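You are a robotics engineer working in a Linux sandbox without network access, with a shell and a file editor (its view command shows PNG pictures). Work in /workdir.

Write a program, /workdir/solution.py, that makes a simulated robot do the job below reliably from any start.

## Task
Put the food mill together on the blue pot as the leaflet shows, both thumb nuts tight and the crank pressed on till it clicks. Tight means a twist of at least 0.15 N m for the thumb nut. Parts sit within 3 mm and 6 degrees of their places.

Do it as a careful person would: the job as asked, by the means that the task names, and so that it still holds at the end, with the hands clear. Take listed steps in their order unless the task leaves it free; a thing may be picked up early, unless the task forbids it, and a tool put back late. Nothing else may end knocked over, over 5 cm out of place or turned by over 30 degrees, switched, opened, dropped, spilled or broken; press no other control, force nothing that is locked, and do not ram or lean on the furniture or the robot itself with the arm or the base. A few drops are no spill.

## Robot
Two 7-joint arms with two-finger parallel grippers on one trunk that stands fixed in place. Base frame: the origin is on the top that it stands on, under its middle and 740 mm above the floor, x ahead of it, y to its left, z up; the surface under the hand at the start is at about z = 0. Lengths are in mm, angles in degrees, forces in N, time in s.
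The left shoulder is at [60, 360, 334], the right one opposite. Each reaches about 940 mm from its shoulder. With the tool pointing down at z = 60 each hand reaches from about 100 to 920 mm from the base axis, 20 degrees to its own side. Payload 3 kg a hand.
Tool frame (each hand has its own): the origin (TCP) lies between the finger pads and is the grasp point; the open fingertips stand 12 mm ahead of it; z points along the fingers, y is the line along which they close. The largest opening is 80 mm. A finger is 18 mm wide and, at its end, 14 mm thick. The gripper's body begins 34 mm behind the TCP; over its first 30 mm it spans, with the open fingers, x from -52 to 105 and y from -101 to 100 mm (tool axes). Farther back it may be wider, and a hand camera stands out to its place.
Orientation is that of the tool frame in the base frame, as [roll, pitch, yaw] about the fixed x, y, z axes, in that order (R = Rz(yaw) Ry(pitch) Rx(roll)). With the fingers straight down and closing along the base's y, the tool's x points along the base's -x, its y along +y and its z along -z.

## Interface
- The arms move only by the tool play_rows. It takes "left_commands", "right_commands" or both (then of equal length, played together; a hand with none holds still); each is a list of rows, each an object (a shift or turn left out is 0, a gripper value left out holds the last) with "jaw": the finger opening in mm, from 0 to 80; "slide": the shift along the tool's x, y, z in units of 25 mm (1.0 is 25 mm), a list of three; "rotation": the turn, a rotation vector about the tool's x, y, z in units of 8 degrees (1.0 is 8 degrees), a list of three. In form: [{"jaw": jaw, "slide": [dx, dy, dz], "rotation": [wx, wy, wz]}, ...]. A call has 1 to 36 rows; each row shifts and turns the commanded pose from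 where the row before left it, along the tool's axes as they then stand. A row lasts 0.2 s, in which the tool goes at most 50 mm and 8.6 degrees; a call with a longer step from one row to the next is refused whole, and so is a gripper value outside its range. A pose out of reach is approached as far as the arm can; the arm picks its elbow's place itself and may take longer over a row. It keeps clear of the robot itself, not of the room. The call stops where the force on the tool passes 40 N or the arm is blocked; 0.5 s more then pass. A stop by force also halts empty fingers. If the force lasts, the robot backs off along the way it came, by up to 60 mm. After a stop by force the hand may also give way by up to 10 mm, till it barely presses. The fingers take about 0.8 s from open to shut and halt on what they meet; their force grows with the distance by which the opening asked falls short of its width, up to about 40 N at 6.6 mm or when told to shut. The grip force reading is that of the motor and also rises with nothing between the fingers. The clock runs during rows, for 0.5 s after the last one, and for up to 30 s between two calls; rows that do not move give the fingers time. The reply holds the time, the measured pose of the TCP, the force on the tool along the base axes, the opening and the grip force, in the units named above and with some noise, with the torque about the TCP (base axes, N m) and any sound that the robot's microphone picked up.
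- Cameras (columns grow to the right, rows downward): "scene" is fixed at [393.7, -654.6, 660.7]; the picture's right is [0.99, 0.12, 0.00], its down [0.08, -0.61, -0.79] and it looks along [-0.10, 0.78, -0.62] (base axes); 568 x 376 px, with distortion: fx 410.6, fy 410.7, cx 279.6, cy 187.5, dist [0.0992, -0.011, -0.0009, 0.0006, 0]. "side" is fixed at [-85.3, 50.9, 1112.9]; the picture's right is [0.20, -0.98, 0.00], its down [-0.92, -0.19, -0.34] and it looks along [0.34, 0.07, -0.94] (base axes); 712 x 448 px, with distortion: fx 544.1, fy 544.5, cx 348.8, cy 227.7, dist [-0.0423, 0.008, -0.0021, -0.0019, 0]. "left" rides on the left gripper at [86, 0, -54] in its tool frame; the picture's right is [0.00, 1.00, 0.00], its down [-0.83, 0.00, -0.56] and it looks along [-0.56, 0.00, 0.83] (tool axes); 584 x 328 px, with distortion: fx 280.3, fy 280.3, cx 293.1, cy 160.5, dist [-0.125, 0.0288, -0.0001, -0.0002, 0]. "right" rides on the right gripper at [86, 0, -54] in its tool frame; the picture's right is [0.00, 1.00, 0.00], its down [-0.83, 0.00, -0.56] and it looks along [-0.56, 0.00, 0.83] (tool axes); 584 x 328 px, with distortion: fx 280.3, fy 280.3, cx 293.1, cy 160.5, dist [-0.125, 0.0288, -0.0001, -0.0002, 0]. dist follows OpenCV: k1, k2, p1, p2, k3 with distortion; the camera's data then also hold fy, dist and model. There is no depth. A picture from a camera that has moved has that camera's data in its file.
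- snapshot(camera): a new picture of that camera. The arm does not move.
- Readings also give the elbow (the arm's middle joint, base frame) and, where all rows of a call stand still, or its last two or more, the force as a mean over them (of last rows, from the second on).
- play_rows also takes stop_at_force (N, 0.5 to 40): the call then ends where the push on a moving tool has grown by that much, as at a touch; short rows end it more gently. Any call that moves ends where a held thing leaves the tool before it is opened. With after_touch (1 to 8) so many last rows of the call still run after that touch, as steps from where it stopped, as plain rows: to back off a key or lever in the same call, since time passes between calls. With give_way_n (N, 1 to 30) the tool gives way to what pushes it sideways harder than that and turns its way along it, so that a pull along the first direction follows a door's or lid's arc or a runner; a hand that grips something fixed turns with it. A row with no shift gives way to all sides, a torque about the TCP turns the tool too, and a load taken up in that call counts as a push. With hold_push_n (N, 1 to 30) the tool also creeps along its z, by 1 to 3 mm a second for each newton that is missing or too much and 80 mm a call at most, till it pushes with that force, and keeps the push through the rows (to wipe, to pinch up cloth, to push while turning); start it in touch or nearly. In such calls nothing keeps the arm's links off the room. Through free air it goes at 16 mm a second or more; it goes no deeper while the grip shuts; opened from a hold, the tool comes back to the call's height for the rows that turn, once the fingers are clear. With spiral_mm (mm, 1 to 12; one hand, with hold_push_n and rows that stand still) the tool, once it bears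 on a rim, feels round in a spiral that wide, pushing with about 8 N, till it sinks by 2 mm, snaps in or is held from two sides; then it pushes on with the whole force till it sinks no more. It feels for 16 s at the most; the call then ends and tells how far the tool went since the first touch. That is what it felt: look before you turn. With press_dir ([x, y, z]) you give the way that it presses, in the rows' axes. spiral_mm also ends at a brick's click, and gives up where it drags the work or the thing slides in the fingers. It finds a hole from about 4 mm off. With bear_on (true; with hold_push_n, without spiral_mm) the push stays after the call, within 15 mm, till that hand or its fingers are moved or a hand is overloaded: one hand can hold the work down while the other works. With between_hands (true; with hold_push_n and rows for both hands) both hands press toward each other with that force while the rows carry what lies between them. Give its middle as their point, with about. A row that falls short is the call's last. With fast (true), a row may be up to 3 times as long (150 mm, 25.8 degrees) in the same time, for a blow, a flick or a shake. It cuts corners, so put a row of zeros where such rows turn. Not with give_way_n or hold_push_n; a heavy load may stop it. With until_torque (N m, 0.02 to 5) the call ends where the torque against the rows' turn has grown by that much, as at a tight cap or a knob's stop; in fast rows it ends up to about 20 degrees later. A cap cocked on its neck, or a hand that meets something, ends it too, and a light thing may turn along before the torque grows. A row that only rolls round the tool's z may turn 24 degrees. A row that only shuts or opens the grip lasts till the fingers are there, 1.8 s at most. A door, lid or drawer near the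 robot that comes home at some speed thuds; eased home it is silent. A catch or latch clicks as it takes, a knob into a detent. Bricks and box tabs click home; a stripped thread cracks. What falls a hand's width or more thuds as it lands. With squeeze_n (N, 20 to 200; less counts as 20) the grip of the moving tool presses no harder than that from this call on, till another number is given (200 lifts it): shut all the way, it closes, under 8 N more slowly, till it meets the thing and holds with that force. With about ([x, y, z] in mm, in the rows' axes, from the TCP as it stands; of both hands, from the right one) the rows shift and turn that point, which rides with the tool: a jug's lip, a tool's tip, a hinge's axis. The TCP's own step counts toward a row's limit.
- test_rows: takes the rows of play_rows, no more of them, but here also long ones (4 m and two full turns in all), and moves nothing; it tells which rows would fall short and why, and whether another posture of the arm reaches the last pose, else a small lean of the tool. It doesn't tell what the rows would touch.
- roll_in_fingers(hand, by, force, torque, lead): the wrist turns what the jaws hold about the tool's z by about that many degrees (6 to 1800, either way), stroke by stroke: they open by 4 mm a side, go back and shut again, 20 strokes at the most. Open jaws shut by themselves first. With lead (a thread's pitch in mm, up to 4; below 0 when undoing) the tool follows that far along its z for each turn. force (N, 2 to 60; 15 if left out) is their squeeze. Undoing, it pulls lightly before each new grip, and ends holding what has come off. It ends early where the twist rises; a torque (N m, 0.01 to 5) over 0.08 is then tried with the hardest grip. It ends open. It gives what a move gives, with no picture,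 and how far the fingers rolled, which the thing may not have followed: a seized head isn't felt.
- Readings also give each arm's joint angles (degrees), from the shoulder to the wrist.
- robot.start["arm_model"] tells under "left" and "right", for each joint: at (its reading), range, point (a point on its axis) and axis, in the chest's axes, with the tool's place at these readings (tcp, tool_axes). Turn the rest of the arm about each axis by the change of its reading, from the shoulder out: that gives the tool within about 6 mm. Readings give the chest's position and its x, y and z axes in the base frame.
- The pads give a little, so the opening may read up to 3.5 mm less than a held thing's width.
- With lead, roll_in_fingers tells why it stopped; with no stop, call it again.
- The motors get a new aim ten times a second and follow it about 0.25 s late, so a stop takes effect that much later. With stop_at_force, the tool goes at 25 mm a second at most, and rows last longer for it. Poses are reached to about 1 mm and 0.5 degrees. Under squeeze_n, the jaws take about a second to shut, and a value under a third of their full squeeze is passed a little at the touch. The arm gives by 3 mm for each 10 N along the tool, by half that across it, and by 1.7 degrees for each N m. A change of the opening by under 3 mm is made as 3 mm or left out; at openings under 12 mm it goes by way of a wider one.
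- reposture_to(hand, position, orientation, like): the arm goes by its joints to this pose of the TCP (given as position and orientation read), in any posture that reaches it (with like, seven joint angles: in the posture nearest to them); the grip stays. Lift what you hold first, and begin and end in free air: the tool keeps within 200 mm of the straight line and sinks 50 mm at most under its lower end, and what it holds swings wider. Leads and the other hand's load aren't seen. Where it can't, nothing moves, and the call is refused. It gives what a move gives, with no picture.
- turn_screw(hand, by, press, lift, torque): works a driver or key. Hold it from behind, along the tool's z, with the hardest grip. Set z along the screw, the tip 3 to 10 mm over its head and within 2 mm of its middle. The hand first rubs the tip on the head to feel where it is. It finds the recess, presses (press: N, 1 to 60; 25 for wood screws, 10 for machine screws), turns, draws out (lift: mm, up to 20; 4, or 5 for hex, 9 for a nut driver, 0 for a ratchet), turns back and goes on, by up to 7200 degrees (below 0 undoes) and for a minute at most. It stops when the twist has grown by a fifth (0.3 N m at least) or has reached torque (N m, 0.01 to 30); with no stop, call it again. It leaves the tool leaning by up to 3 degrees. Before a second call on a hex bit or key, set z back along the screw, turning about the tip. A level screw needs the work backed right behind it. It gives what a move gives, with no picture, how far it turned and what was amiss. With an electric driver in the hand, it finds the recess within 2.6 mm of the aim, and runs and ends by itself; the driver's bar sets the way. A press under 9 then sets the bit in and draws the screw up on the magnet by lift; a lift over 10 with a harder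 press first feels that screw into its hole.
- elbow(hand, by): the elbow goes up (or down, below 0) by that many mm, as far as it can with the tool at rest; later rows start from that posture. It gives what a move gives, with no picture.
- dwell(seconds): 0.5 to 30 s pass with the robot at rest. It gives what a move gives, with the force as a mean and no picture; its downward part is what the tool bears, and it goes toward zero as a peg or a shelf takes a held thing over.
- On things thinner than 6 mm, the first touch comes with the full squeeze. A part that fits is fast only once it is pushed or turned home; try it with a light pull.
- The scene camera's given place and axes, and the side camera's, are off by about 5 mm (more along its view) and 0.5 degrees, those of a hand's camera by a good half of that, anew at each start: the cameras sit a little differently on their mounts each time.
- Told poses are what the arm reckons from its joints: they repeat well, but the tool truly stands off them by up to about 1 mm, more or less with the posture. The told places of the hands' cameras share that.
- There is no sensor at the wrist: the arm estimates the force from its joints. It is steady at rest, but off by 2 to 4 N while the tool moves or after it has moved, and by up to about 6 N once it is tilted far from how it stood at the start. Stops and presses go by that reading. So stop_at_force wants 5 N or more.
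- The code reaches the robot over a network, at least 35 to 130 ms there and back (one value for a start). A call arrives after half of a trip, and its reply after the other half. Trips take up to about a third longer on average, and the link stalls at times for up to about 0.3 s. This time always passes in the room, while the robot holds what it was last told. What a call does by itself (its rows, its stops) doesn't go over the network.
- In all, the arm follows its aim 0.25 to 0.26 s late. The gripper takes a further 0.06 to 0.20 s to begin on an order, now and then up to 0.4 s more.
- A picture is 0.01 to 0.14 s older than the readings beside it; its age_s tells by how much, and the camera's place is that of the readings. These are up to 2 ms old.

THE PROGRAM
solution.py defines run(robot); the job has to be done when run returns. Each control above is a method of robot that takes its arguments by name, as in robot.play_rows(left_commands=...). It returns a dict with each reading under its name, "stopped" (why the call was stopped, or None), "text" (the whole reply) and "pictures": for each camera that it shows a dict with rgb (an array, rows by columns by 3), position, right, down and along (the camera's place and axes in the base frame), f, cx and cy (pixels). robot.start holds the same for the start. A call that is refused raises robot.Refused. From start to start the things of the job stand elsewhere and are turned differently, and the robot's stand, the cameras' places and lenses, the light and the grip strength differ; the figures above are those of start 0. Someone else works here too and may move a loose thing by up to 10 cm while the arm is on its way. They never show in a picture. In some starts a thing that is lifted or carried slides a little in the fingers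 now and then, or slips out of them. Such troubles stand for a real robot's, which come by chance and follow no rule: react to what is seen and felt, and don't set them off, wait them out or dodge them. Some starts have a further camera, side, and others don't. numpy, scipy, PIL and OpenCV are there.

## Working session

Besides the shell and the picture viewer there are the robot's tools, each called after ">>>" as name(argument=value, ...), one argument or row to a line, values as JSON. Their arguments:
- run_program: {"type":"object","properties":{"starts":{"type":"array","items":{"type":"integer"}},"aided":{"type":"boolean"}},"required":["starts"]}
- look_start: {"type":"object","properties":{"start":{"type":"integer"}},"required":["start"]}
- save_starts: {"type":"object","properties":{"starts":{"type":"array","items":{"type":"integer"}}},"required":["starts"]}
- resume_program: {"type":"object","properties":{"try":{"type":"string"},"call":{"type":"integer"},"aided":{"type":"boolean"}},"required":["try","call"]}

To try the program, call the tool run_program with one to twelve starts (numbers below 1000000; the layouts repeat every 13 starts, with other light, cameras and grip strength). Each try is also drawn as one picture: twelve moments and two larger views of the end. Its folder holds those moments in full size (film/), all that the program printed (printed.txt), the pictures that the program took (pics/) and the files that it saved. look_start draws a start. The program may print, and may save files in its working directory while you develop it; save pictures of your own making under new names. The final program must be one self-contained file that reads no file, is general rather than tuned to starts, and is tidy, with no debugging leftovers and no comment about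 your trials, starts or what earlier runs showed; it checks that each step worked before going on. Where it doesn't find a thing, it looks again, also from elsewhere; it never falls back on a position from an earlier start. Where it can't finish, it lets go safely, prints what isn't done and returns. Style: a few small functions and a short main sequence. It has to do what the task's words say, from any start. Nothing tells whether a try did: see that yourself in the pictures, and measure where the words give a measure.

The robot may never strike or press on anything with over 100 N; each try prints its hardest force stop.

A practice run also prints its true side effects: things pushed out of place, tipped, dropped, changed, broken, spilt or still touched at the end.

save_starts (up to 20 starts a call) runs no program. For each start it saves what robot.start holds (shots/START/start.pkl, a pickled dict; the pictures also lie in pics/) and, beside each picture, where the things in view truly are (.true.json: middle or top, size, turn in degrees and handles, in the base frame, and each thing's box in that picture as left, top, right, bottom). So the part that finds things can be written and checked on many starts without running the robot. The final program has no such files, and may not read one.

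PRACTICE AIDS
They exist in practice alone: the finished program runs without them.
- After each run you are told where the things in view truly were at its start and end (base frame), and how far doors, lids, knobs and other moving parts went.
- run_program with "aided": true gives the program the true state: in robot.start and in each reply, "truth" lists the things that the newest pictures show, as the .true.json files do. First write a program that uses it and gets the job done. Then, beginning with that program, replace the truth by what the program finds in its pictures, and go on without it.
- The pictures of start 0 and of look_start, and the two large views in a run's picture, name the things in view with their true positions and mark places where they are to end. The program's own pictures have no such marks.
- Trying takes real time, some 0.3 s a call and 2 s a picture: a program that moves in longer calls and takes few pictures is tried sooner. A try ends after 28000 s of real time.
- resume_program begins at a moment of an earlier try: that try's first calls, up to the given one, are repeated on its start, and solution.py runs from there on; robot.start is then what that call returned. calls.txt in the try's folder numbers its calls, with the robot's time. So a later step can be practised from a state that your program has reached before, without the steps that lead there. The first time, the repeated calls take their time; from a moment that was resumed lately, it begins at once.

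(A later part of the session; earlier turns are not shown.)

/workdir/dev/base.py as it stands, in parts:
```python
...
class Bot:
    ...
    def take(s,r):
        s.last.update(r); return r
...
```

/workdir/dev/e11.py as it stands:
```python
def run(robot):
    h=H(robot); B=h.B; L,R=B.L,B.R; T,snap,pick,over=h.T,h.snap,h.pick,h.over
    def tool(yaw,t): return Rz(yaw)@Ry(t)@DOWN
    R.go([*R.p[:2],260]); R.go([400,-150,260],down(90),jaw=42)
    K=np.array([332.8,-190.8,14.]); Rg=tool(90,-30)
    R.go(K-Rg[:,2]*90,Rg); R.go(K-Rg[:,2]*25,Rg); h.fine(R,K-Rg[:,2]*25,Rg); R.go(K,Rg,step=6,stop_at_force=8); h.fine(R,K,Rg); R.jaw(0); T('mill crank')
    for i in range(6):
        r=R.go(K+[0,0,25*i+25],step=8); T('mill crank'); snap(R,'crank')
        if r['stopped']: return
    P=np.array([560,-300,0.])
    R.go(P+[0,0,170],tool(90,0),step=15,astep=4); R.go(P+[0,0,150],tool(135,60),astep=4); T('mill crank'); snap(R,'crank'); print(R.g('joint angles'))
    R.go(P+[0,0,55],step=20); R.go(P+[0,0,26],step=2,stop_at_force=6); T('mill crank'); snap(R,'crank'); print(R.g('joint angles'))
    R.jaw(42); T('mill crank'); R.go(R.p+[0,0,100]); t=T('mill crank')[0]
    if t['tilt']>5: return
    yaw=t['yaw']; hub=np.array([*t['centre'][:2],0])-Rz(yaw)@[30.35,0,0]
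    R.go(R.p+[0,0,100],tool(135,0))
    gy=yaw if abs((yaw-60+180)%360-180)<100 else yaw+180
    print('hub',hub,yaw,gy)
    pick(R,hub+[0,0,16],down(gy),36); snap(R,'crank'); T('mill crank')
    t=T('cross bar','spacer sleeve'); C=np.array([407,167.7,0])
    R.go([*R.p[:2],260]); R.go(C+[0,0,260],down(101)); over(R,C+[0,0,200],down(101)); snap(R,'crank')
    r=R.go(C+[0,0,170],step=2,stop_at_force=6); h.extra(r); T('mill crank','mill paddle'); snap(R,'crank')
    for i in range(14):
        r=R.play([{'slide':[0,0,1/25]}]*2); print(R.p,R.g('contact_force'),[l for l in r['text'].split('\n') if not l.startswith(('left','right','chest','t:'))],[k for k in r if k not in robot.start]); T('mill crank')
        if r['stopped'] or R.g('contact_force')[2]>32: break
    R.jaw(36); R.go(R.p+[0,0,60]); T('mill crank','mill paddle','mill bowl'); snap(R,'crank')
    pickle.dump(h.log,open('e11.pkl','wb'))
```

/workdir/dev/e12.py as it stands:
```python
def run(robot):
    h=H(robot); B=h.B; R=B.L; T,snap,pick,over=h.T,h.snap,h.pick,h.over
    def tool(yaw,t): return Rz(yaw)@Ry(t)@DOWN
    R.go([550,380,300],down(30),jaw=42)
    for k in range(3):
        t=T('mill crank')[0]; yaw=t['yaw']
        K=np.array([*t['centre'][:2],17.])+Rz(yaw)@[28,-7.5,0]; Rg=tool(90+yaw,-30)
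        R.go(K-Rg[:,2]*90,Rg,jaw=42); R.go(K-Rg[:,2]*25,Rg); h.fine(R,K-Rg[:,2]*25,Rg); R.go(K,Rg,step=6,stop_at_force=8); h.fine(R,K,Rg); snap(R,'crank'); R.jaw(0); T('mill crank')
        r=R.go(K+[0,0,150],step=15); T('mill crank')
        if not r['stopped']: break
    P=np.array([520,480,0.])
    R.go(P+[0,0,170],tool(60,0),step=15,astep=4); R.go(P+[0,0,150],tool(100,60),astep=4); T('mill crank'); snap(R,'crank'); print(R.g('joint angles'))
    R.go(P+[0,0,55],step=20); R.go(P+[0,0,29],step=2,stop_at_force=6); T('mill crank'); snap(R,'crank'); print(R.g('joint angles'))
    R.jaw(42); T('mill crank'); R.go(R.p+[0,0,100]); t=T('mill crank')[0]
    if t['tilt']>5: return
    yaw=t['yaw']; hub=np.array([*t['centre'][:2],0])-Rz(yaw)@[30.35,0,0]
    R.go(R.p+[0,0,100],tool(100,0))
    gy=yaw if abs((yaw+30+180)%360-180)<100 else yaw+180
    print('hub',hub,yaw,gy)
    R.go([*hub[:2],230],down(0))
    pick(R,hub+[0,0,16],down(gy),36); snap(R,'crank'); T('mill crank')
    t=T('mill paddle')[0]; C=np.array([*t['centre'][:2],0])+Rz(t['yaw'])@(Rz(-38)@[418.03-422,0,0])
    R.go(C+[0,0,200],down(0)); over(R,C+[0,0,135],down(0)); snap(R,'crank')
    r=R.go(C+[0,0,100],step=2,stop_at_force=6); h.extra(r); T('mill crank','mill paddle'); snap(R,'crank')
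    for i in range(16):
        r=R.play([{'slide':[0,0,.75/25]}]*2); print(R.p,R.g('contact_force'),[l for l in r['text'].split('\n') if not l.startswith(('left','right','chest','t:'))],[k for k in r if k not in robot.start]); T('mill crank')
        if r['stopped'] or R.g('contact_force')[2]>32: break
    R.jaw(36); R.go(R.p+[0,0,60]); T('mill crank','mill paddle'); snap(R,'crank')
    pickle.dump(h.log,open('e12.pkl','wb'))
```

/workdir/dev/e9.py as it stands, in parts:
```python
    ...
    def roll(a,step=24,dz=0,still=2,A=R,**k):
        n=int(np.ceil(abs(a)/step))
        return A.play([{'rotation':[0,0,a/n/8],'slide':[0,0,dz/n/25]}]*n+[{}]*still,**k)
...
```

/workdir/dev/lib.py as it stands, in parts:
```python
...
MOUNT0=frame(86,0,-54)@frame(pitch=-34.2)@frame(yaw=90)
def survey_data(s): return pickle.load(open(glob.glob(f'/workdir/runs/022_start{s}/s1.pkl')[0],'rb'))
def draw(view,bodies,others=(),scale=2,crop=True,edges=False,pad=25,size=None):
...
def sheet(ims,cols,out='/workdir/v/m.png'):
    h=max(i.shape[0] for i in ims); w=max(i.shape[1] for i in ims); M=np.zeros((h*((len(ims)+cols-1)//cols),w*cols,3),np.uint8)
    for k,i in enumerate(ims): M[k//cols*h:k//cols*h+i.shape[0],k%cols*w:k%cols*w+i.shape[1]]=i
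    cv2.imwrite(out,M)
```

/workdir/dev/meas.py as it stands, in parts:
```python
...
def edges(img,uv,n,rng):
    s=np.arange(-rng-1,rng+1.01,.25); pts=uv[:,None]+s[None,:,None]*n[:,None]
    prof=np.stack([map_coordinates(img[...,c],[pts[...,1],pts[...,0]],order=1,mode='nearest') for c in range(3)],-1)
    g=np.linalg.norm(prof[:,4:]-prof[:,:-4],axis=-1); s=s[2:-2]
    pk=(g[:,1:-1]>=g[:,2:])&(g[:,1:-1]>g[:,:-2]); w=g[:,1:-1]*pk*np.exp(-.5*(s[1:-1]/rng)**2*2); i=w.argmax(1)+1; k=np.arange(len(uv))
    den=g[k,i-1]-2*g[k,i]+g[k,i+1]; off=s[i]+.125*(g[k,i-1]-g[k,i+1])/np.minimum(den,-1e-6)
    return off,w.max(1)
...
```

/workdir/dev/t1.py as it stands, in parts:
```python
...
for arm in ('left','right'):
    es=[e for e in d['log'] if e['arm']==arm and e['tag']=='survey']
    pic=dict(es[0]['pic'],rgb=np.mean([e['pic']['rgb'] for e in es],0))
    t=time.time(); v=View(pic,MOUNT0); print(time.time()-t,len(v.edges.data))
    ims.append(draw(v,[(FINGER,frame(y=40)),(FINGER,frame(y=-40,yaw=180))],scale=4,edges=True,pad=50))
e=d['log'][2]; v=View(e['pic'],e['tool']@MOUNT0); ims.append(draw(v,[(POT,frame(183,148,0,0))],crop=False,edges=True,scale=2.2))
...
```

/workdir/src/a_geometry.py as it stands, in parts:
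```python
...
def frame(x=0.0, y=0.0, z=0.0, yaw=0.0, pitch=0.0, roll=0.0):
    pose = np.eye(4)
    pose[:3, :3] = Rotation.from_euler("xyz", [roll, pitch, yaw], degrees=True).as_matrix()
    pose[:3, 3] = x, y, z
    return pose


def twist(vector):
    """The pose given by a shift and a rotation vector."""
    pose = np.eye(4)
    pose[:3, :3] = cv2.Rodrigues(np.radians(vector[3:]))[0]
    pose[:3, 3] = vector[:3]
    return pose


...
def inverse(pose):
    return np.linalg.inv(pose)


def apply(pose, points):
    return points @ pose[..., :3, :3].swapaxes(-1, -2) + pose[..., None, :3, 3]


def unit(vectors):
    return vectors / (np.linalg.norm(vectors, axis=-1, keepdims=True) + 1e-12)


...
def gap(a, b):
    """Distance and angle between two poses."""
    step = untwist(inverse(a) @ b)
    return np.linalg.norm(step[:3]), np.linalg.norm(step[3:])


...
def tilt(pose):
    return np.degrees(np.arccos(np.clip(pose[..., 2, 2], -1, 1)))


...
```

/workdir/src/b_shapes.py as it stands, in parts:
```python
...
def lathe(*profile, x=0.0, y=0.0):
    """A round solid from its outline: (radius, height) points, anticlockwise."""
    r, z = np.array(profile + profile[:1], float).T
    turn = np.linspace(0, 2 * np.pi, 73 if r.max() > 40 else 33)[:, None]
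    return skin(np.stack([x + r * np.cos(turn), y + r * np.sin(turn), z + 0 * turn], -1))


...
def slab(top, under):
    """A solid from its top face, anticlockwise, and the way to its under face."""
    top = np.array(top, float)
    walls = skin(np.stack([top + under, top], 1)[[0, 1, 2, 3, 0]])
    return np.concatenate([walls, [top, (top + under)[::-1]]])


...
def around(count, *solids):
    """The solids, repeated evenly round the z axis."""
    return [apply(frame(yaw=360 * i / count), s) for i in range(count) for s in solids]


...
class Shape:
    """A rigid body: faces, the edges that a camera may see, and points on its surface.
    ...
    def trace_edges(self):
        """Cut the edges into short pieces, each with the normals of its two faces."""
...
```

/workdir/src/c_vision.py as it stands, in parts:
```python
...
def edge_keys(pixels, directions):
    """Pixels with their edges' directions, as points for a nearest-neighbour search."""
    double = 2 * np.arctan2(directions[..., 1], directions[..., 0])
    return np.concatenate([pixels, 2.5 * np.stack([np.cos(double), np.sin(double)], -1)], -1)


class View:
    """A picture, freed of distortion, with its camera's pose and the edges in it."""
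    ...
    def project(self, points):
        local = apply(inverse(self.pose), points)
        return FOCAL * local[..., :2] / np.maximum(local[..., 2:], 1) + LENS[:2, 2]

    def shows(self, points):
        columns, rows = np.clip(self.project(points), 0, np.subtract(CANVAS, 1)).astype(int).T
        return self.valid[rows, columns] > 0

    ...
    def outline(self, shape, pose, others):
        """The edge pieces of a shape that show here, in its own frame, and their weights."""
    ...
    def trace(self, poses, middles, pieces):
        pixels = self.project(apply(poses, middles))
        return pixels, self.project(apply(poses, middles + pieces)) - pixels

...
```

```bash
cd /workdir && cat > src/d_search.py <<'EOF'


# ---------------------------------------------------------------- searching the table

CELL, LEVEL, CORNER, CELLS = 4.0, 8.0, np.array([-200.0, -1000.0]), (340, 500)


def ramp(values, low, high):
    return np.clip((values - low) / (high - low), 0, 1)


def colours(view):
    """How far each pixel has a colour, judged against the wooden top; "any" is all but wood."""
    tones = np.log(view.rgb.clip(0) + 8)
    wooden = (-np.diff(tones) > (0.08, 0.15)).all(-1) & (view.valid > 0)
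    tones -= np.median(tones[wooden], 0) if wooden.mean() > 0.03 else np.log([180, 143, 96])
    light, cold, red = tones.mean(-1), tones[..., 2] - tones[..., 0], tones[..., 0] - tones[..., 1]
    pale, blue, dark = ramp(cold, 0.2, 0.45), ramp(cold, 0.85, 1.2), ramp(-light, 0.55, 1.0)
    return {"any": np.max([pale, dark, ramp(abs(red), 0.25, 0.45)], 0), "blue": blue,
            "red": ramp(red, 0.4, 0.7), "dark": dark * pale, "grey": pale * (1 - blue) * (1 - dark)}


def uncovered(view, bodies):
    """The pixels that none of the bodies cover."""
    mask = view.valid.copy()
    for shape, pose in [*bodies, *view.in_front]:
        faces = apply(pose, shape.faces)
        ahead = (apply(inverse(view.pose), faces)[..., 2] > 20).all(1)
        for face in view.project(faces[ahead]).round().astype(np.int32):
            cv2.fillConvexPoly(mask, face, 0)
    return cv2.erode(mask, np.ones((7, 7), np.uint8))


def evidence(views, colour, bodies, top):
    """For each cell over the table: how much it shows as not wood, and in the colour."""
    sums = np.zeros((int(top / LEVEL + 1.5), *CELLS, 3), np.float32)
    for view in views:
        cues = colours(view)
        image = np.dstack([cues["any"], cues[colour], view.valid]).astype(np.float32)
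        image *= uncovered(view, bodies)[..., None]
        for level, layer in enumerate(sums):
            plane = [[0, CELL, CORNER[0]], [CELL, 0, CORNER[1]], [0, 0, level * LEVEL], [0, 0, 1]]
            layer += cv2.warpPerspective(image, LENS @ inverse(view.pose)[:3] @ plane, CELLS[::-1],
                                         flags=cv2.INTER_LINEAR | cv2.WARP_INVERSE_MAP)
    return (sums[..., :2] + 0.1) / (sums[..., 2:] + 0.4)


def table_top(views):
    """The cells of the wooden top."""
    wood = (evidence(views, "any", [], 0)[0, ..., 0] < 0.2).astype(np.uint8)
    patches = ndimage.label(cv2.morphologyEx(wood, cv2.MORPH_OPEN, np.ones((7, 7))))[0]
    largest = np.bincount(patches[patches > 0], minlength=2).argmax()
    hull = cv2.convexHull(np.argwhere(patches.T == largest).astype(np.int32))
    return cv2.fillConvexPoly(np.zeros(CELLS, np.uint8), hull, 1) > 0


def probes(shape, rest):
    """Points of a resting shape, points of its colour, and points of bare table round it."""
    body, painted = apply(rest, shape.points), apply(rest, shape.painted)
    ground = np.mgrid[-240:240:4, -240:240:4, 0:1].reshape(3, -1).T
    away = cKDTree(body * (1, 1, 0)).query(ground, distance_upper_bound=20)[0]
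    groups = body[body[:, 2] < 110], painted[painted[:, 2] < 110], ground[(away > 8) & (away < 16)]
    return [np.random.default_rng(0).permutation(group)[:80] for group in groups]


def guesses(shape, rests, views, bodies, table, count):
    """The likeliest places of a shape on the table, by colour, with their ratings."""
    groups = [probes(shape, rest) for rest in rests]
    cubes = evidence(views, shape.colour, bodies, max(body[:, 2].max() for body, _, _ in groups))
    something = ndimage.maximum_filter(cubes[..., 0].max(0), 7) > 0.4
    cells, strides = np.argwhere(table & something), np.array([CELLS[1], 1, np.prod(CELLS)])
    origins, cubes = cells @ strides[:2], cubes.reshape(-1, 2).T.copy()
    found = []
    for rest, group in zip(rests, groups):
        for yaw in range(0, 360 // (shape.symmetry if tilt(rest) < 1 else 1), 6):
            steps = [(apply(frame(yaw=yaw), g) / (CELL, CELL, LEVEL)).round() @ strides for g in group]
            body, painted, bare = (
                cube.take(origins + step.astype(int)[:, None], mode="clip").mean(0)
                for cube, step in zip(cubes[[0, 1, 0]] if 0 else (cubes[0], cubes[1], cubes[0]), steps))
            ratings = (body + painted) / 2 - bare
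            found += [(ratings[i], frame(*(CORNER + CELL * cells[i]), yaw=yaw) @ rest)
                      for i in np.argsort(-ratings)[:60 if shape.symmetry == 360 else 3]]
    chosen = []
    for rating, pose in sorted(found, key=lambda item: -item[0]):
        if all(np.greater(gap(pose, other), (12, 15)).any() for _, other in chosen):
            chosen.append((rating, pose))
            if len(chosen) == count:
                break
    return chosen
EOF
cat > dev/t3.py <<'EOF'
exec(open('/workdir/dev/lib.py').read())
ims=[]
for s,k in ((104,2),(107,13),(110,15)):
    d=survey_data(s); e=d['log'][k]; v=View(e['pic'],e['tool']@MOUNT0); c=colours(v)
    ims+=[v.rgb.clip(0,255).astype(np.uint8)[...,::-1],np.dstack([c['any']*255]*3).astype(np.uint8),(np.dstack([c['blue']+c['dark']*.5,c['grey'],c['red']+c['dark']*.5]).clip(0,1)*255).astype(np.uint8)]
ims=[i[25:395,30:690] for i in ims]
sheet(ims,3)
EOF
time python3 dev/t3.py
```

```text
real	0m1.215s
user	0m1.026s
sys	0m0.086s
```

View /workdir/v/m.png

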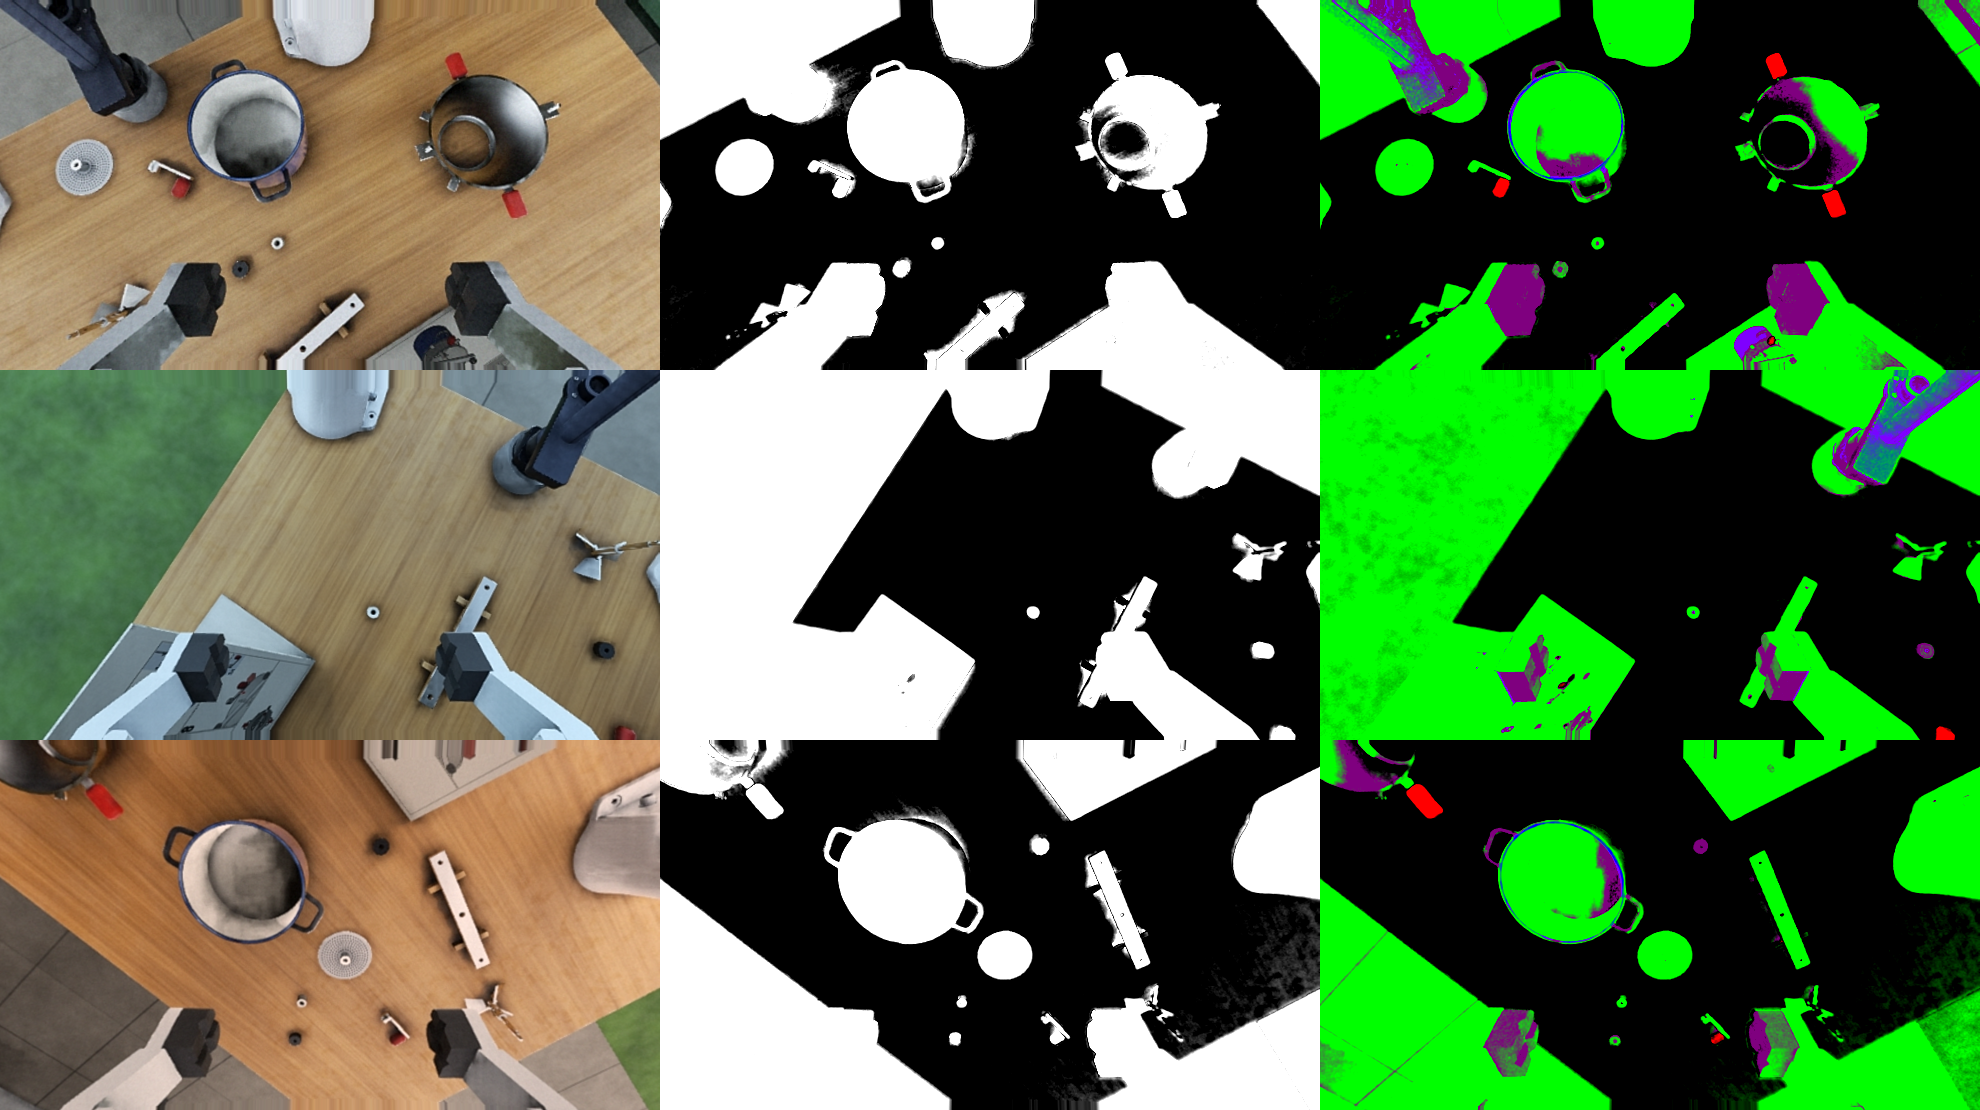

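```bash
cd /workdir && sed -i 's/ramp(-light, 0.55, 1.0)$/ramp(-light, 0.3, 0.7)/; s/np.max(\[pale, dark, ramp/np.max([pale, ramp(-light, 0.55, 1.0), ramp/' src/d_search.py && cat > dev/bundle.py <<'EOF'
exec(open('/workdir/dev/lib.py').read())
class PS:
    """parametric shape"""
    def __init__(s,name,fn,p,free=None,sig=3.):
        s.name,s.fn,s.p=name,fn,dict(p); s.free=list(p) if free is None else free; s.p0=dict(p); s.sig=sig; s.make()
    def make(s):
        sol=s.fn(**s.p); sh=Shape.__new__(Shape); faces=np.concatenate(sol)
        n=unit(np.cross(faces[:,2]-faces[:,0],faces[:,3]-faces[:,1])); real=np.linalg.norm(n,axis=1)>.5
        sh.faces,sh.normals=faces[real],n[real]; sh.trace_edges(); s.shape=sh
        st,en=sh.faces.reshape(-1,3),np.roll(sh.faces,-1,1).reshape(-1,3)
        twin=cKDTree(np.c_[st,en]).query(np.c_[en,st])[1]; c=np.ceil(np.linalg.norm(en-st,axis=1)/4-1e-6).astype(int); c[twin<=np.arange(len(twin))]=0
        edge=np.repeat(np.arange(len(c)),c); fr=((np.arange(len(edge))-(np.cumsum(c)-c)[edge]+.5)/c[edge])[:,None]
        D=[]
        for k in s.free:
            f=np.concatenate(s.fn(**dict(s.p,**{k:s.p[k]+.01})))[real]
            D.append((f.reshape(-1,3)[edge]*(1-fr)+np.roll(f,-1,1).reshape(-1,3)[edge]*fr-sh.middles)/.01)
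        s.D=np.stack(D,-1) if D else np.zeros((len(edge),3,0)); s.tree=cKDTree(np.c_[sh.middles,sh.pieces])
class Node:
    def __init__(s,pose,sig,pivot=None): s.p0=pose; s.sig=np.array(sig,float); s.x=np.zeros(6)
    @property
    def pose(s): return s.p0@twist(s.x)
def bundle(terms,slacks=(4,3,2,1.5,1.2,1,1,1),verbose=True):
    """terms: dict(view,tool,cam Node,ps,node Node or None,pre (4x4 after node),others,w)"""
    nodes={}; n=0
    for t in terms:
        for o,k in ((t['cam'],6),(t['node'],6),(t['ps'],len(t['ps'].free))):
            if id(o) not in nodes: nodes[id(o)]=(o,n,k); n+=k
    for slack in slacks:
        A=np.zeros((n,n)); b=np.zeros(n); stat={}
        for o,i,k in nodes.values():
            if isinstance(o,Node): w=1/o.sig**2; x=o.x
            else: w=np.full(k,1/o.sig**2); x=np.array([o.p[q]-o.p0[q] for q in o.free])
            A[range(i,i+k),range(i,i+k)]+=w; b[i:i+k]-=w*x
        for t in terms:
            v=t['view']; v.pose=t['tool']@t['cam'].pose; ps=t['ps']; npose=t['node'].pose; pose=npose@t.get('pre',np.eye(4))
            m,p,w=v.outline(ps.shape,pose,t.get('others',[]))
            if len(m)==0: continue
            idx=ps.tree.query(np.c_[m,p])[1]; px,al=v.trace(pose,m,p); miss,near=v.edges.query(edge_keys(px,al)); ac=unit(al[:,::-1]*(1,-1))
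            e=((v.edges.data[near,:2]-px)*ac).sum(1); Xc=apply(inverse(v.pose)@pose,m)
            gc=np.c_[FOCAL*ac,((LENS[:2,2]-px)*ac).sum(1)]/Xc[:,2:]; gw=gc@v.pose[:3,:3].T; gn=gw@npose[:3,:3]; Xn=apply(t.get('pre',np.eye(4)),m)
            J=np.c_[-gc,-np.radians(np.cross(Xc,gc)),gn,np.radians(np.cross(Xn,gn)),np.einsum('ij,ijk->ik',gw@pose[:3,:3],ps.D[idx])]
            cols=np.concatenate([np.arange(nodes[id(o)][1],nodes[id(o)][1]+nodes[id(o)][2]) for o in (t['cam'],t['node'],ps)])
            k=np.exp(-.5*(miss/slack)**2); tr=w*k*t.get('w',1.)
            A[np.ix_(cols,cols)]+=J.T*tr@J; b[cols]+=J.T*tr@e
            s=stat.setdefault(ps.name,np.zeros(4)); s+=w.sum(),(w*np.exp(-.5*(miss/1.5)**2)).sum(),(w*k*e*e).sum(),(w*k).sum()
        dx=np.linalg.solve(A,b)
        for o,i,k in nodes.values():
            if isinstance(o,Node): o.x=o.x+dx[i:i+k]
            elif k:
                for q,dq in zip(o.free,dx[i:i+k]): o.p[q]+=dq
                o.make()
    sd=np.sqrt(np.diag(np.linalg.inv(A)))
    if verbose:
        for o,i,k in nodes.values():
            if isinstance(o,PS):
                s=stat[o.name]; print(o.name,f'score {s[1]/s[0]:.3f} rms {np.sqrt(s[2]/s[3]):.3f}',', '.join(f'{q}={o.p[q]:.2f}'+(f'(±{sd[i+j]:.1f})' if sd[i+j]>.1 else '') for j,q in enumerate(o.free)))
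def truth_pose(t):
    c=t['centre']; n=t['name']; y=t.get('yaw',0)
    if n=='mill paddle': return frame(c[0],c[1],0,y)@frame(yaw=-38)@frame(-3.97)@frame(yaw=38)
    if n=='mill crank': T=frame(c[0],c[1],c[2],y,-2,91)@frame(-30.35,0,-19.5); return T
    return frame(c[0],c[1],14 if n=='cross bar' else 0,y)
EOF
cat > dev/t4.py <<'EOF'
exec(open('/workdir/dev/bundle.py').read())
pot=PS('pot',lambda ro,ri,h,fl,hw,hi,ho,hb,z0,z1:[lathe((ro,0),(ro,h),(ri,h),(ri,fl),(0,fl),(0,0)),*around(2,box(-hw,hw,hi,ho,z0,z1),box(hb,hw,80,hi-.1,z0,z1),box(-hw,-hb,80,hi-.1,z0,z1))],dict(ro=82,ri=77.5,h=90,fl=4,hw=27,hi=109.5,ho=117.5,hb=19,z0=66,z1=74))
def bowlf(hw,h0,h1,hz0,hz1,li,fo,fz,rw,rz,ro,top,ri,lo,lz,e1,ew,sr,sx,sz,t1,tw,t0z,t1z):
    return [*around(2,box(-hw,hw,h0,h1,hz0,hz1)),lathe((li,0),(fo,0),(fo,fz),(rw,rz),(ro,rz),(ro,top),(ri,top),(lo,lz),(li,lz)),*around(2,box(87,e1,-ew,ew,71,top),rod(sr,top,sz,x=sx)),*around(4,apply(frame(yaw=45),box(68,t1,-tw,tw,t0z,t1z)))]
bowl=PS('bowl',bowlf,dict(hw=11,h0=93,h1=134,hz0=58,hz1=72,li=43,fo=53,fz=4,rw=86,rz=72,ro=89,top=75,ri=84.5,lo=49.5,lz=3,e1=111,ew=12,sr=2.8,sx=98,sz=95,t1=96,tw=8,t0z=30,t1z=39),sig=1)
disc=PS('disc',lambda R,t,hr,h:[lathe((3.1,0),(R,0),(R,t),(hr,t),(hr,h),(4.5,h),(3.1,17))],dict(R=48.4,t=3,hr=8.6,h=19),sig=1)
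bar=PS('bar',lambda L,w,t,r0,r1,x:[box(-L,L,-w,w,0,t),rod(r0,t,t+.05),*around(2,rod(r1,t,t+.05,x=x))],dict(L=112,w=12,t=8,r0=4.8,r1=3.9,x=98),sig=1)
PSS={'enamel pot':pot,'mill bowl':bowl,'sieve disc':disc,'cross bar':bar}
FING=Shape([box(-10,10,0,15,-6,12),slab([(10,10,-6),(10,16,-6),(10,32,-34),(10,14,-34)],(-20,0,0))])
terms=[]; cams={}; 
conv=sys.argv[1]
for s in range(100,112):
    d=survey_data(s); nodes=[(t['name'],Node(truth_pose(t),[.3,.3,.05,.05,.05,.5])) for t in d['truth'] if t['name'] in PSS]
    for arm in ('left','right'):
        cam=cams[s,arm]=Node(MOUNT0,[3,3,5,.4,.4,.4])
        for e in d['log']:
            if e['arm']!=arm or e['tag']!='survey': continue
            p=e['pic']; C=np.eye(4); C[:3,:3]=np.c_[p['right'],p['down'],p['along']]; C[:3,3]=p['position']
            tool=e['tool'] if conv=='b' else C@inverse(MOUNT0)
            v=View(p,tool@MOUNT0,[(FING,tool@frame(y=40)),(FING,tool@frame(y=-40,yaw=180))]); v.rgb=None if s!=104 else v.rgb
            for n,nd in nodes:
                if v.shows(nd.pose[None,:3,3])[0]: terms.append(dict(view=v,tool=tool,cam=cam,node=nd,ps=PSS[n],w=.2))
print(len(terms))
fr={k:p.free for k,p in PSS.items()}
for p in PSS.values(): p.free=[]; p.make()
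bundle(terms,(5,4,4,3,3,2,2))
for k,p in PSS.items(): p.free=fr[k]; p.make()
bundle(terms,(2,1.5,1.5,1,1,1))
X=np.array([c.x for c in cams.values()]); print(X); print(X.mean(0),X.std(0))
pickle.dump({k:c.pose for k,c in cams.items()},open(f'v/cams_{conv}.pkl','wb'))
EOF
export OMP_NUM_THREADS=1 OPENBLAS_NUM_THREADS=1; (time python3 dev/t4.py a > v/a.txt 2>&1 &  time python3 dev/t4.py b > v/b.txt 2>&1; wait); cat v/a.txt; head -12 v/b.txt; tail -1 v/b.txt
```

```text
353
pot score 0.569 rms 1.112 
bar score 0.840 rms 0.636 
disc score 0.840 rms 0.605 
bowl score 0.628 rms 0.988 
pot score 0.671 rms 0.619 ro=82.61, ri=78.61, h=88.30, fl=4.87(±0.1), hw=27.07, hi=107.01, ho=113.31, hb=20.45, z0=64.52(±0.1), z1=68.42(±0.1)
bar score 0.874 rms 0.426 L=112.44, w=12.39, t=5.40(±0.1), r0=3.59(±0.1), r1=2.82, x=98.10(±0.1)
disc score 0.869 rms 0.406 R=48.47, t=1.63(±0.1), hr=8.93, h=17.26(±0.2)
bowl score 0.688 rms 0.561 hw=9.47, h0=95.00(±0.1), h1=132.52(±0.1), hz0=57.04(±0.2), hz1=67.53(±0.1), li=42.92, fo=53.89(±0.2), fz=5.39(±0.6), rw=86.25(±0.1), rz=72.98(±0.1), ro=88.51, top=73.53, ri=84.11, lo=48.85, lz=1.40(±0.2), e1=110.45(±0.1), ew=11.64, sr=3.02, sx=98.08(±0.1), sz=92.85(±0.3), t1=94.27(±0.1), tw=7.10(±0.1), t0z=30.72(±0.2), t1z=32.34(±0.2)
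[[ 2.86  2.35  1.55  0.2   0.1  -0.12]
 [ 2.06  0.62 -2.74 -0.04  0.01 -0.24]
 [ 0.55 -3.08 -1.21 -0.21  0.03  0.27]
 [-1.44  1.99  0.07 -0.43  0.33  0.11]
 [ 1.77  1.06  3.82  0.06 -0.05 -0.26]
 [-1.69 -2.05  1.69 -0.31 -0.08 -0.3 ]
 [-0.55 -2.11 -1.53 -0.16 -0.09 -0.43]
 [ 2.    0.69  0.65 -0.48  0.06  0.17]
 [-1.76  3.36  5.49  0.03  0.    0.26]
 [ 0.16 -0.15 -0.46 -0.21 -0.11 -0.01]
 [ 0.2   2.01  4.14  0.17  0.1  -0.1 ]
 [ 1.46 -1.79 -2.11 -0.34  0.19  0.14]
 [ 1.65 -0.12  2.21  0.11  0.24 -0.2 ]
 [-0.11  0.9  -2.29 -0.17  0.18  0.11]
 [-0.87  0.56  5.84  0.15 -0.17 -0.01]
 [-1.13  1.59 -1.17  0.1   0.1   0.14]
 [-1.35  0.74 -1.06 -0.24 -0.01  0.09]
 [-4.02  2.3   4.51 -0.34 -0.14 -0.23]
 [ 1.45 -0.93  4.85 -0.07 -0.16 -0.06]
 [ 4.77 -0.27 -5.96  0.25  0.12 -0.  ]
 [ 0.4  -1.59  2.68 -0.08  0.09 -0.29]
 [ 3.32 -0.16 -1.28 -0.19  0.16 -0.2 ]
 [-0.04 -0.96 -2.23 -0.27  0.08  0.09]
 [ 0.78 -1.15  5.6  -0.01 -0.02 -0.15]]
[ 0.44  0.16  0.88 -0.1   0.04 -0.05] [1.88 1.62 3.14 0.2  0.13 0.19]
352
pot score 0.570 rms 1.114 
bar score 0.849 rms 0.620 
disc score 0.846 rms 0.583 
bowl score 0.628 rms 0.991 
pot score 0.670 rms 0.628 ro=82.59, ri=78.59, h=88.63, fl=5.27(±0.1), hw=27.13, hi=106.86, ho=113.28, hb=20.44, z0=64.92(±0.1), z1=68.84(±0.1)
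bar score 0.880 rms 0.418 L=112.38, w=12.40, t=5.44(±0.1), r0=3.58(±0.1), r1=2.81, x=98.08(±0.1)
disc score 0.873 rms 0.397 R=48.46, t=1.91(±0.1), hr=8.92, h=17.53(±0.2)
bowl score 0.690 rms 0.555 hw=9.50, h0=94.94(±0.1), h1=132.47(±0.1), hz0=57.50(±0.2), hz1=67.93(±0.1), li=42.95, fo=53.41(±0.2), fz=6.16(±0.6), rw=87.52(±0.1), rz=73.33(±0.1), ro=88.48, top=73.93, ri=84.08, lo=48.82, lz=1.74(±0.2), e1=110.44(±0.1), ew=11.60, sr=3.02, sx=98.09(±0.1), sz=93.19(±0.3), t1=94.24(±0.1), tw=7.10(±0.1), t0z=31.06(±0.2), t1z=32.67(±0.2)
[[ 3.24 -0.07  1.9  -0.02  0.02 -0.11]
 [ 0.86 -0.41 -2.71 -0.18  0.1  -0.2 ]
 [ 0.9  -2.02 -1.6  -0.12 -0.03  0.16]
[ 0.3   0.09  0.68 -0.12  0.04 -0.05] [1.79 1.48 3.11 0.18 0.16 0.16]
real	0m40.650s
user	0m39.427s
sys	0m1.004s

real	0m40.737s
user	1m19.079s
sys	0m1.762s
```

```bash
cd /workdir && python3 - <<'EOF'
s=open('dev/t4.py').read()
s=s.replace("terms=[]; cams={}; ","""def fingf(a,yi,yo,yo2,zt,zb,yt,yt2,ys,yt3,y4,y5,a2):
    def ex(pts,a): return slab([(a,y,z) for y,z in pts],(-2*a,0,0))
    return around(2,*[apply(frame(y=40),s) for s in (ex([(yi,zb),(yo2,zb),(yo,zt),(yi,zt)],a),ex([(yo2+.02,zb),(yt2,zb),(yt,zt),(yo+.02,zt)],a),ex([(y5,-30),(y4,-30),(yt3,zb-.02),(ys,zb-.02)],a2))])
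fing=PS('finger',fingf,dict(a=8.8,yi=.8,yo=10,yo2=10.5,zt=11.5,zb=-4.5,yt=14,yt2=15,ys=8.8,yt3=16.5,y4=26,y5=20,a2=8.8),sig=2)
PSS['finger']=fing; fterms=[]
for p,ks in ((pot,['h']),(bowl,['top','sz']),(disc,['t','h']),(bar,['t'])): p.free=[k for k in p.free if k not in ks]
terms=[]; cams={}; """)
s=s.replace("        for e in d['log']:\n","""        es=[e for e in d['log'] if e['arm']==arm and e['tag']=='survey']
        fterms.append(dict(view=View(dict(es[0]['pic'],rgb=np.mean([e['pic']['rgb'] for e in es],0)),MOUNT0),tool=np.eye(4),cam=cam,node=Node(np.eye(4),[1e-3]*6),ps=fing,w=1))
        for e in d['log']:
""",1)
s=s.replace("bundle(terms,(2,1.5,1.5,1,1,1))","""bundle(terms,(2,1.5,1.5,1,1,1))
pickle.dump({k:c.x for k,c in cams.items()},open('v/cams0.pkl','wb'))
X0=np.array([c.x for c in cams.values()])
for t in fterms: t['w']=.02
bundle(terms+fterms,(6,5,4,3,3,2,2))
for t in fterms: t['w']=1
bundle(terms+fterms,(2,1.5,1,1,1,1))
sheet([draw(t['view'],[(fing.shape,np.eye(4))],scale=3) for t in fterms[:5]],1)
print(np.array([c.x for c in cams.values()])-X0)
""")
open('dev/t4.py','w').write(s)
EOF
export OMP_NUM_THREADS=1 OPENBLAS_NUM_THREADS=1; time python3 dev/t4.py b | grep -v '^ \[' 
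```

```text
352
pot score 0.570 rms 1.114 
bar score 0.849 rms 0.620 
disc score 0.846 rms 0.583 
bowl score 0.628 rms 0.991 
pot score 0.667 rms 0.619 ro=82.56, ri=78.57, fl=6.43(±0.1), hw=27.12, hi=106.77, ho=113.20, hb=20.42, z0=66.13(±0.1), z1=69.96(±0.1)
bar score 0.868 rms 0.444 L=112.03, w=12.22, r0=3.67(±0.1), r1=2.90, x=97.92(±0.1)
disc score 0.857 rms 0.439 R=48.38, hr=8.87
bowl score 0.693 rms 0.539 hw=9.50, h0=94.89(±0.1), h1=132.45(±0.1), hz0=58.35(±0.2), hz1=68.76(±0.1), li=43.05, fo=52.95(±0.2), fz=5.10(±0.6), rw=86.20(±0.3), rz=74.19(±0.1), ro=88.43, ri=84.05, lo=48.85, lz=2.46(±0.1), e1=110.21(±0.1), ew=11.41, sr=3.02, sx=98.02(±0.1), t1=94.19(±0.1), tw=7.09(±0.1), t0z=31.84(±0.2), t1z=33.51(±0.2)
pot score 0.676 rms 0.849 ro=82.26, ri=78.58, fl=6.65(±0.1), hw=27.33, hi=106.35, ho=113.31, hb=19.97, z0=66.79, z1=68.45
bar score 0.867 rms 0.549 L=111.90, w=12.20, r0=3.67, r1=2.89, x=97.90(±0.1)
disc score 0.856 rms 0.547 R=48.35, hr=8.87
bowl score 0.698 rms 0.862 hw=9.70, h0=95.06, h1=132.64, hz0=58.82(±0.2), hz1=68.38(±0.1), li=43.52, fo=48.53, fz=3.99(±0.4), rw=88.15, rz=74.62, ro=88.11, ri=84.40, lo=48.75, lz=1.75(±0.1), e1=110.10, ew=11.25, sr=2.75, sx=97.99, t1=94.09(±0.1), tw=7.11, t0z=32.03(±0.2), t1z=33.54(±0.1)
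finger score 0.710 rms 0.700 a=8.07, yi=-0.41, yo=9.45(±0.1), yo2=9.58(±0.1), zt=10.10(±0.1), zb=-5.81, yt=14.54(±0.1), yt2=14.66(±0.1), ys=7.68, yt3=14.79(±0.1), y4=30.88(±0.2), y5=22.03(±0.2), a2=9.47
pot score 0.674 rms 0.606 ro=82.56, ri=78.60, fl=6.39(±0.1), hw=27.73, hi=106.24, ho=113.58, hb=20.01, z0=67.08(±0.1), z1=68.11
bar score 0.862 rms 0.462 L=111.98, w=12.22, r0=3.68(±0.1), r1=2.90, x=97.89(±0.1)
disc score 0.854 rms 0.449 R=48.38, hr=8.87
bowl score 0.701 rms 0.535 hw=9.51, h0=95.13(±0.1), h1=132.41(±0.1), hz0=58.43(±0.2), hz1=68.89(±0.1), li=43.04, fo=48.43(±0.1), fz=4.06(±0.5), rw=88.51, rz=74.72, ro=88.47, ri=84.03, lo=48.62, lz=3.03(±0.1), e1=110.17(±0.1), ew=11.37, sr=3.03, sx=97.97(±0.1), t1=94.19(±0.1), tw=7.12(±0.1), t0z=31.94(±0.2), t1z=33.51(±0.2)
finger score 0.742 rms 0.365 a=7.79, yi=-0.51, yo=9.57, yo2=9.72, zt=10.12, zb=-5.98, yt=14.68, yt2=14.80, ys=7.55, yt3=14.86, y4=30.93, y5=22.26, a2=9.41
[[-0.47  0.46 -0.28  0.06  0.06  0.01]
[[ 2.55  0.71  0.55  0.08  0.09 -0.08]
[ 0.19  0.37 -0.23 -0.08  0.06 -0.05] [1.69 1.36 2.98 0.15 0.17 0.15]
real	1m21.357s
user	1m18.920s
sys	0m3.447s
```

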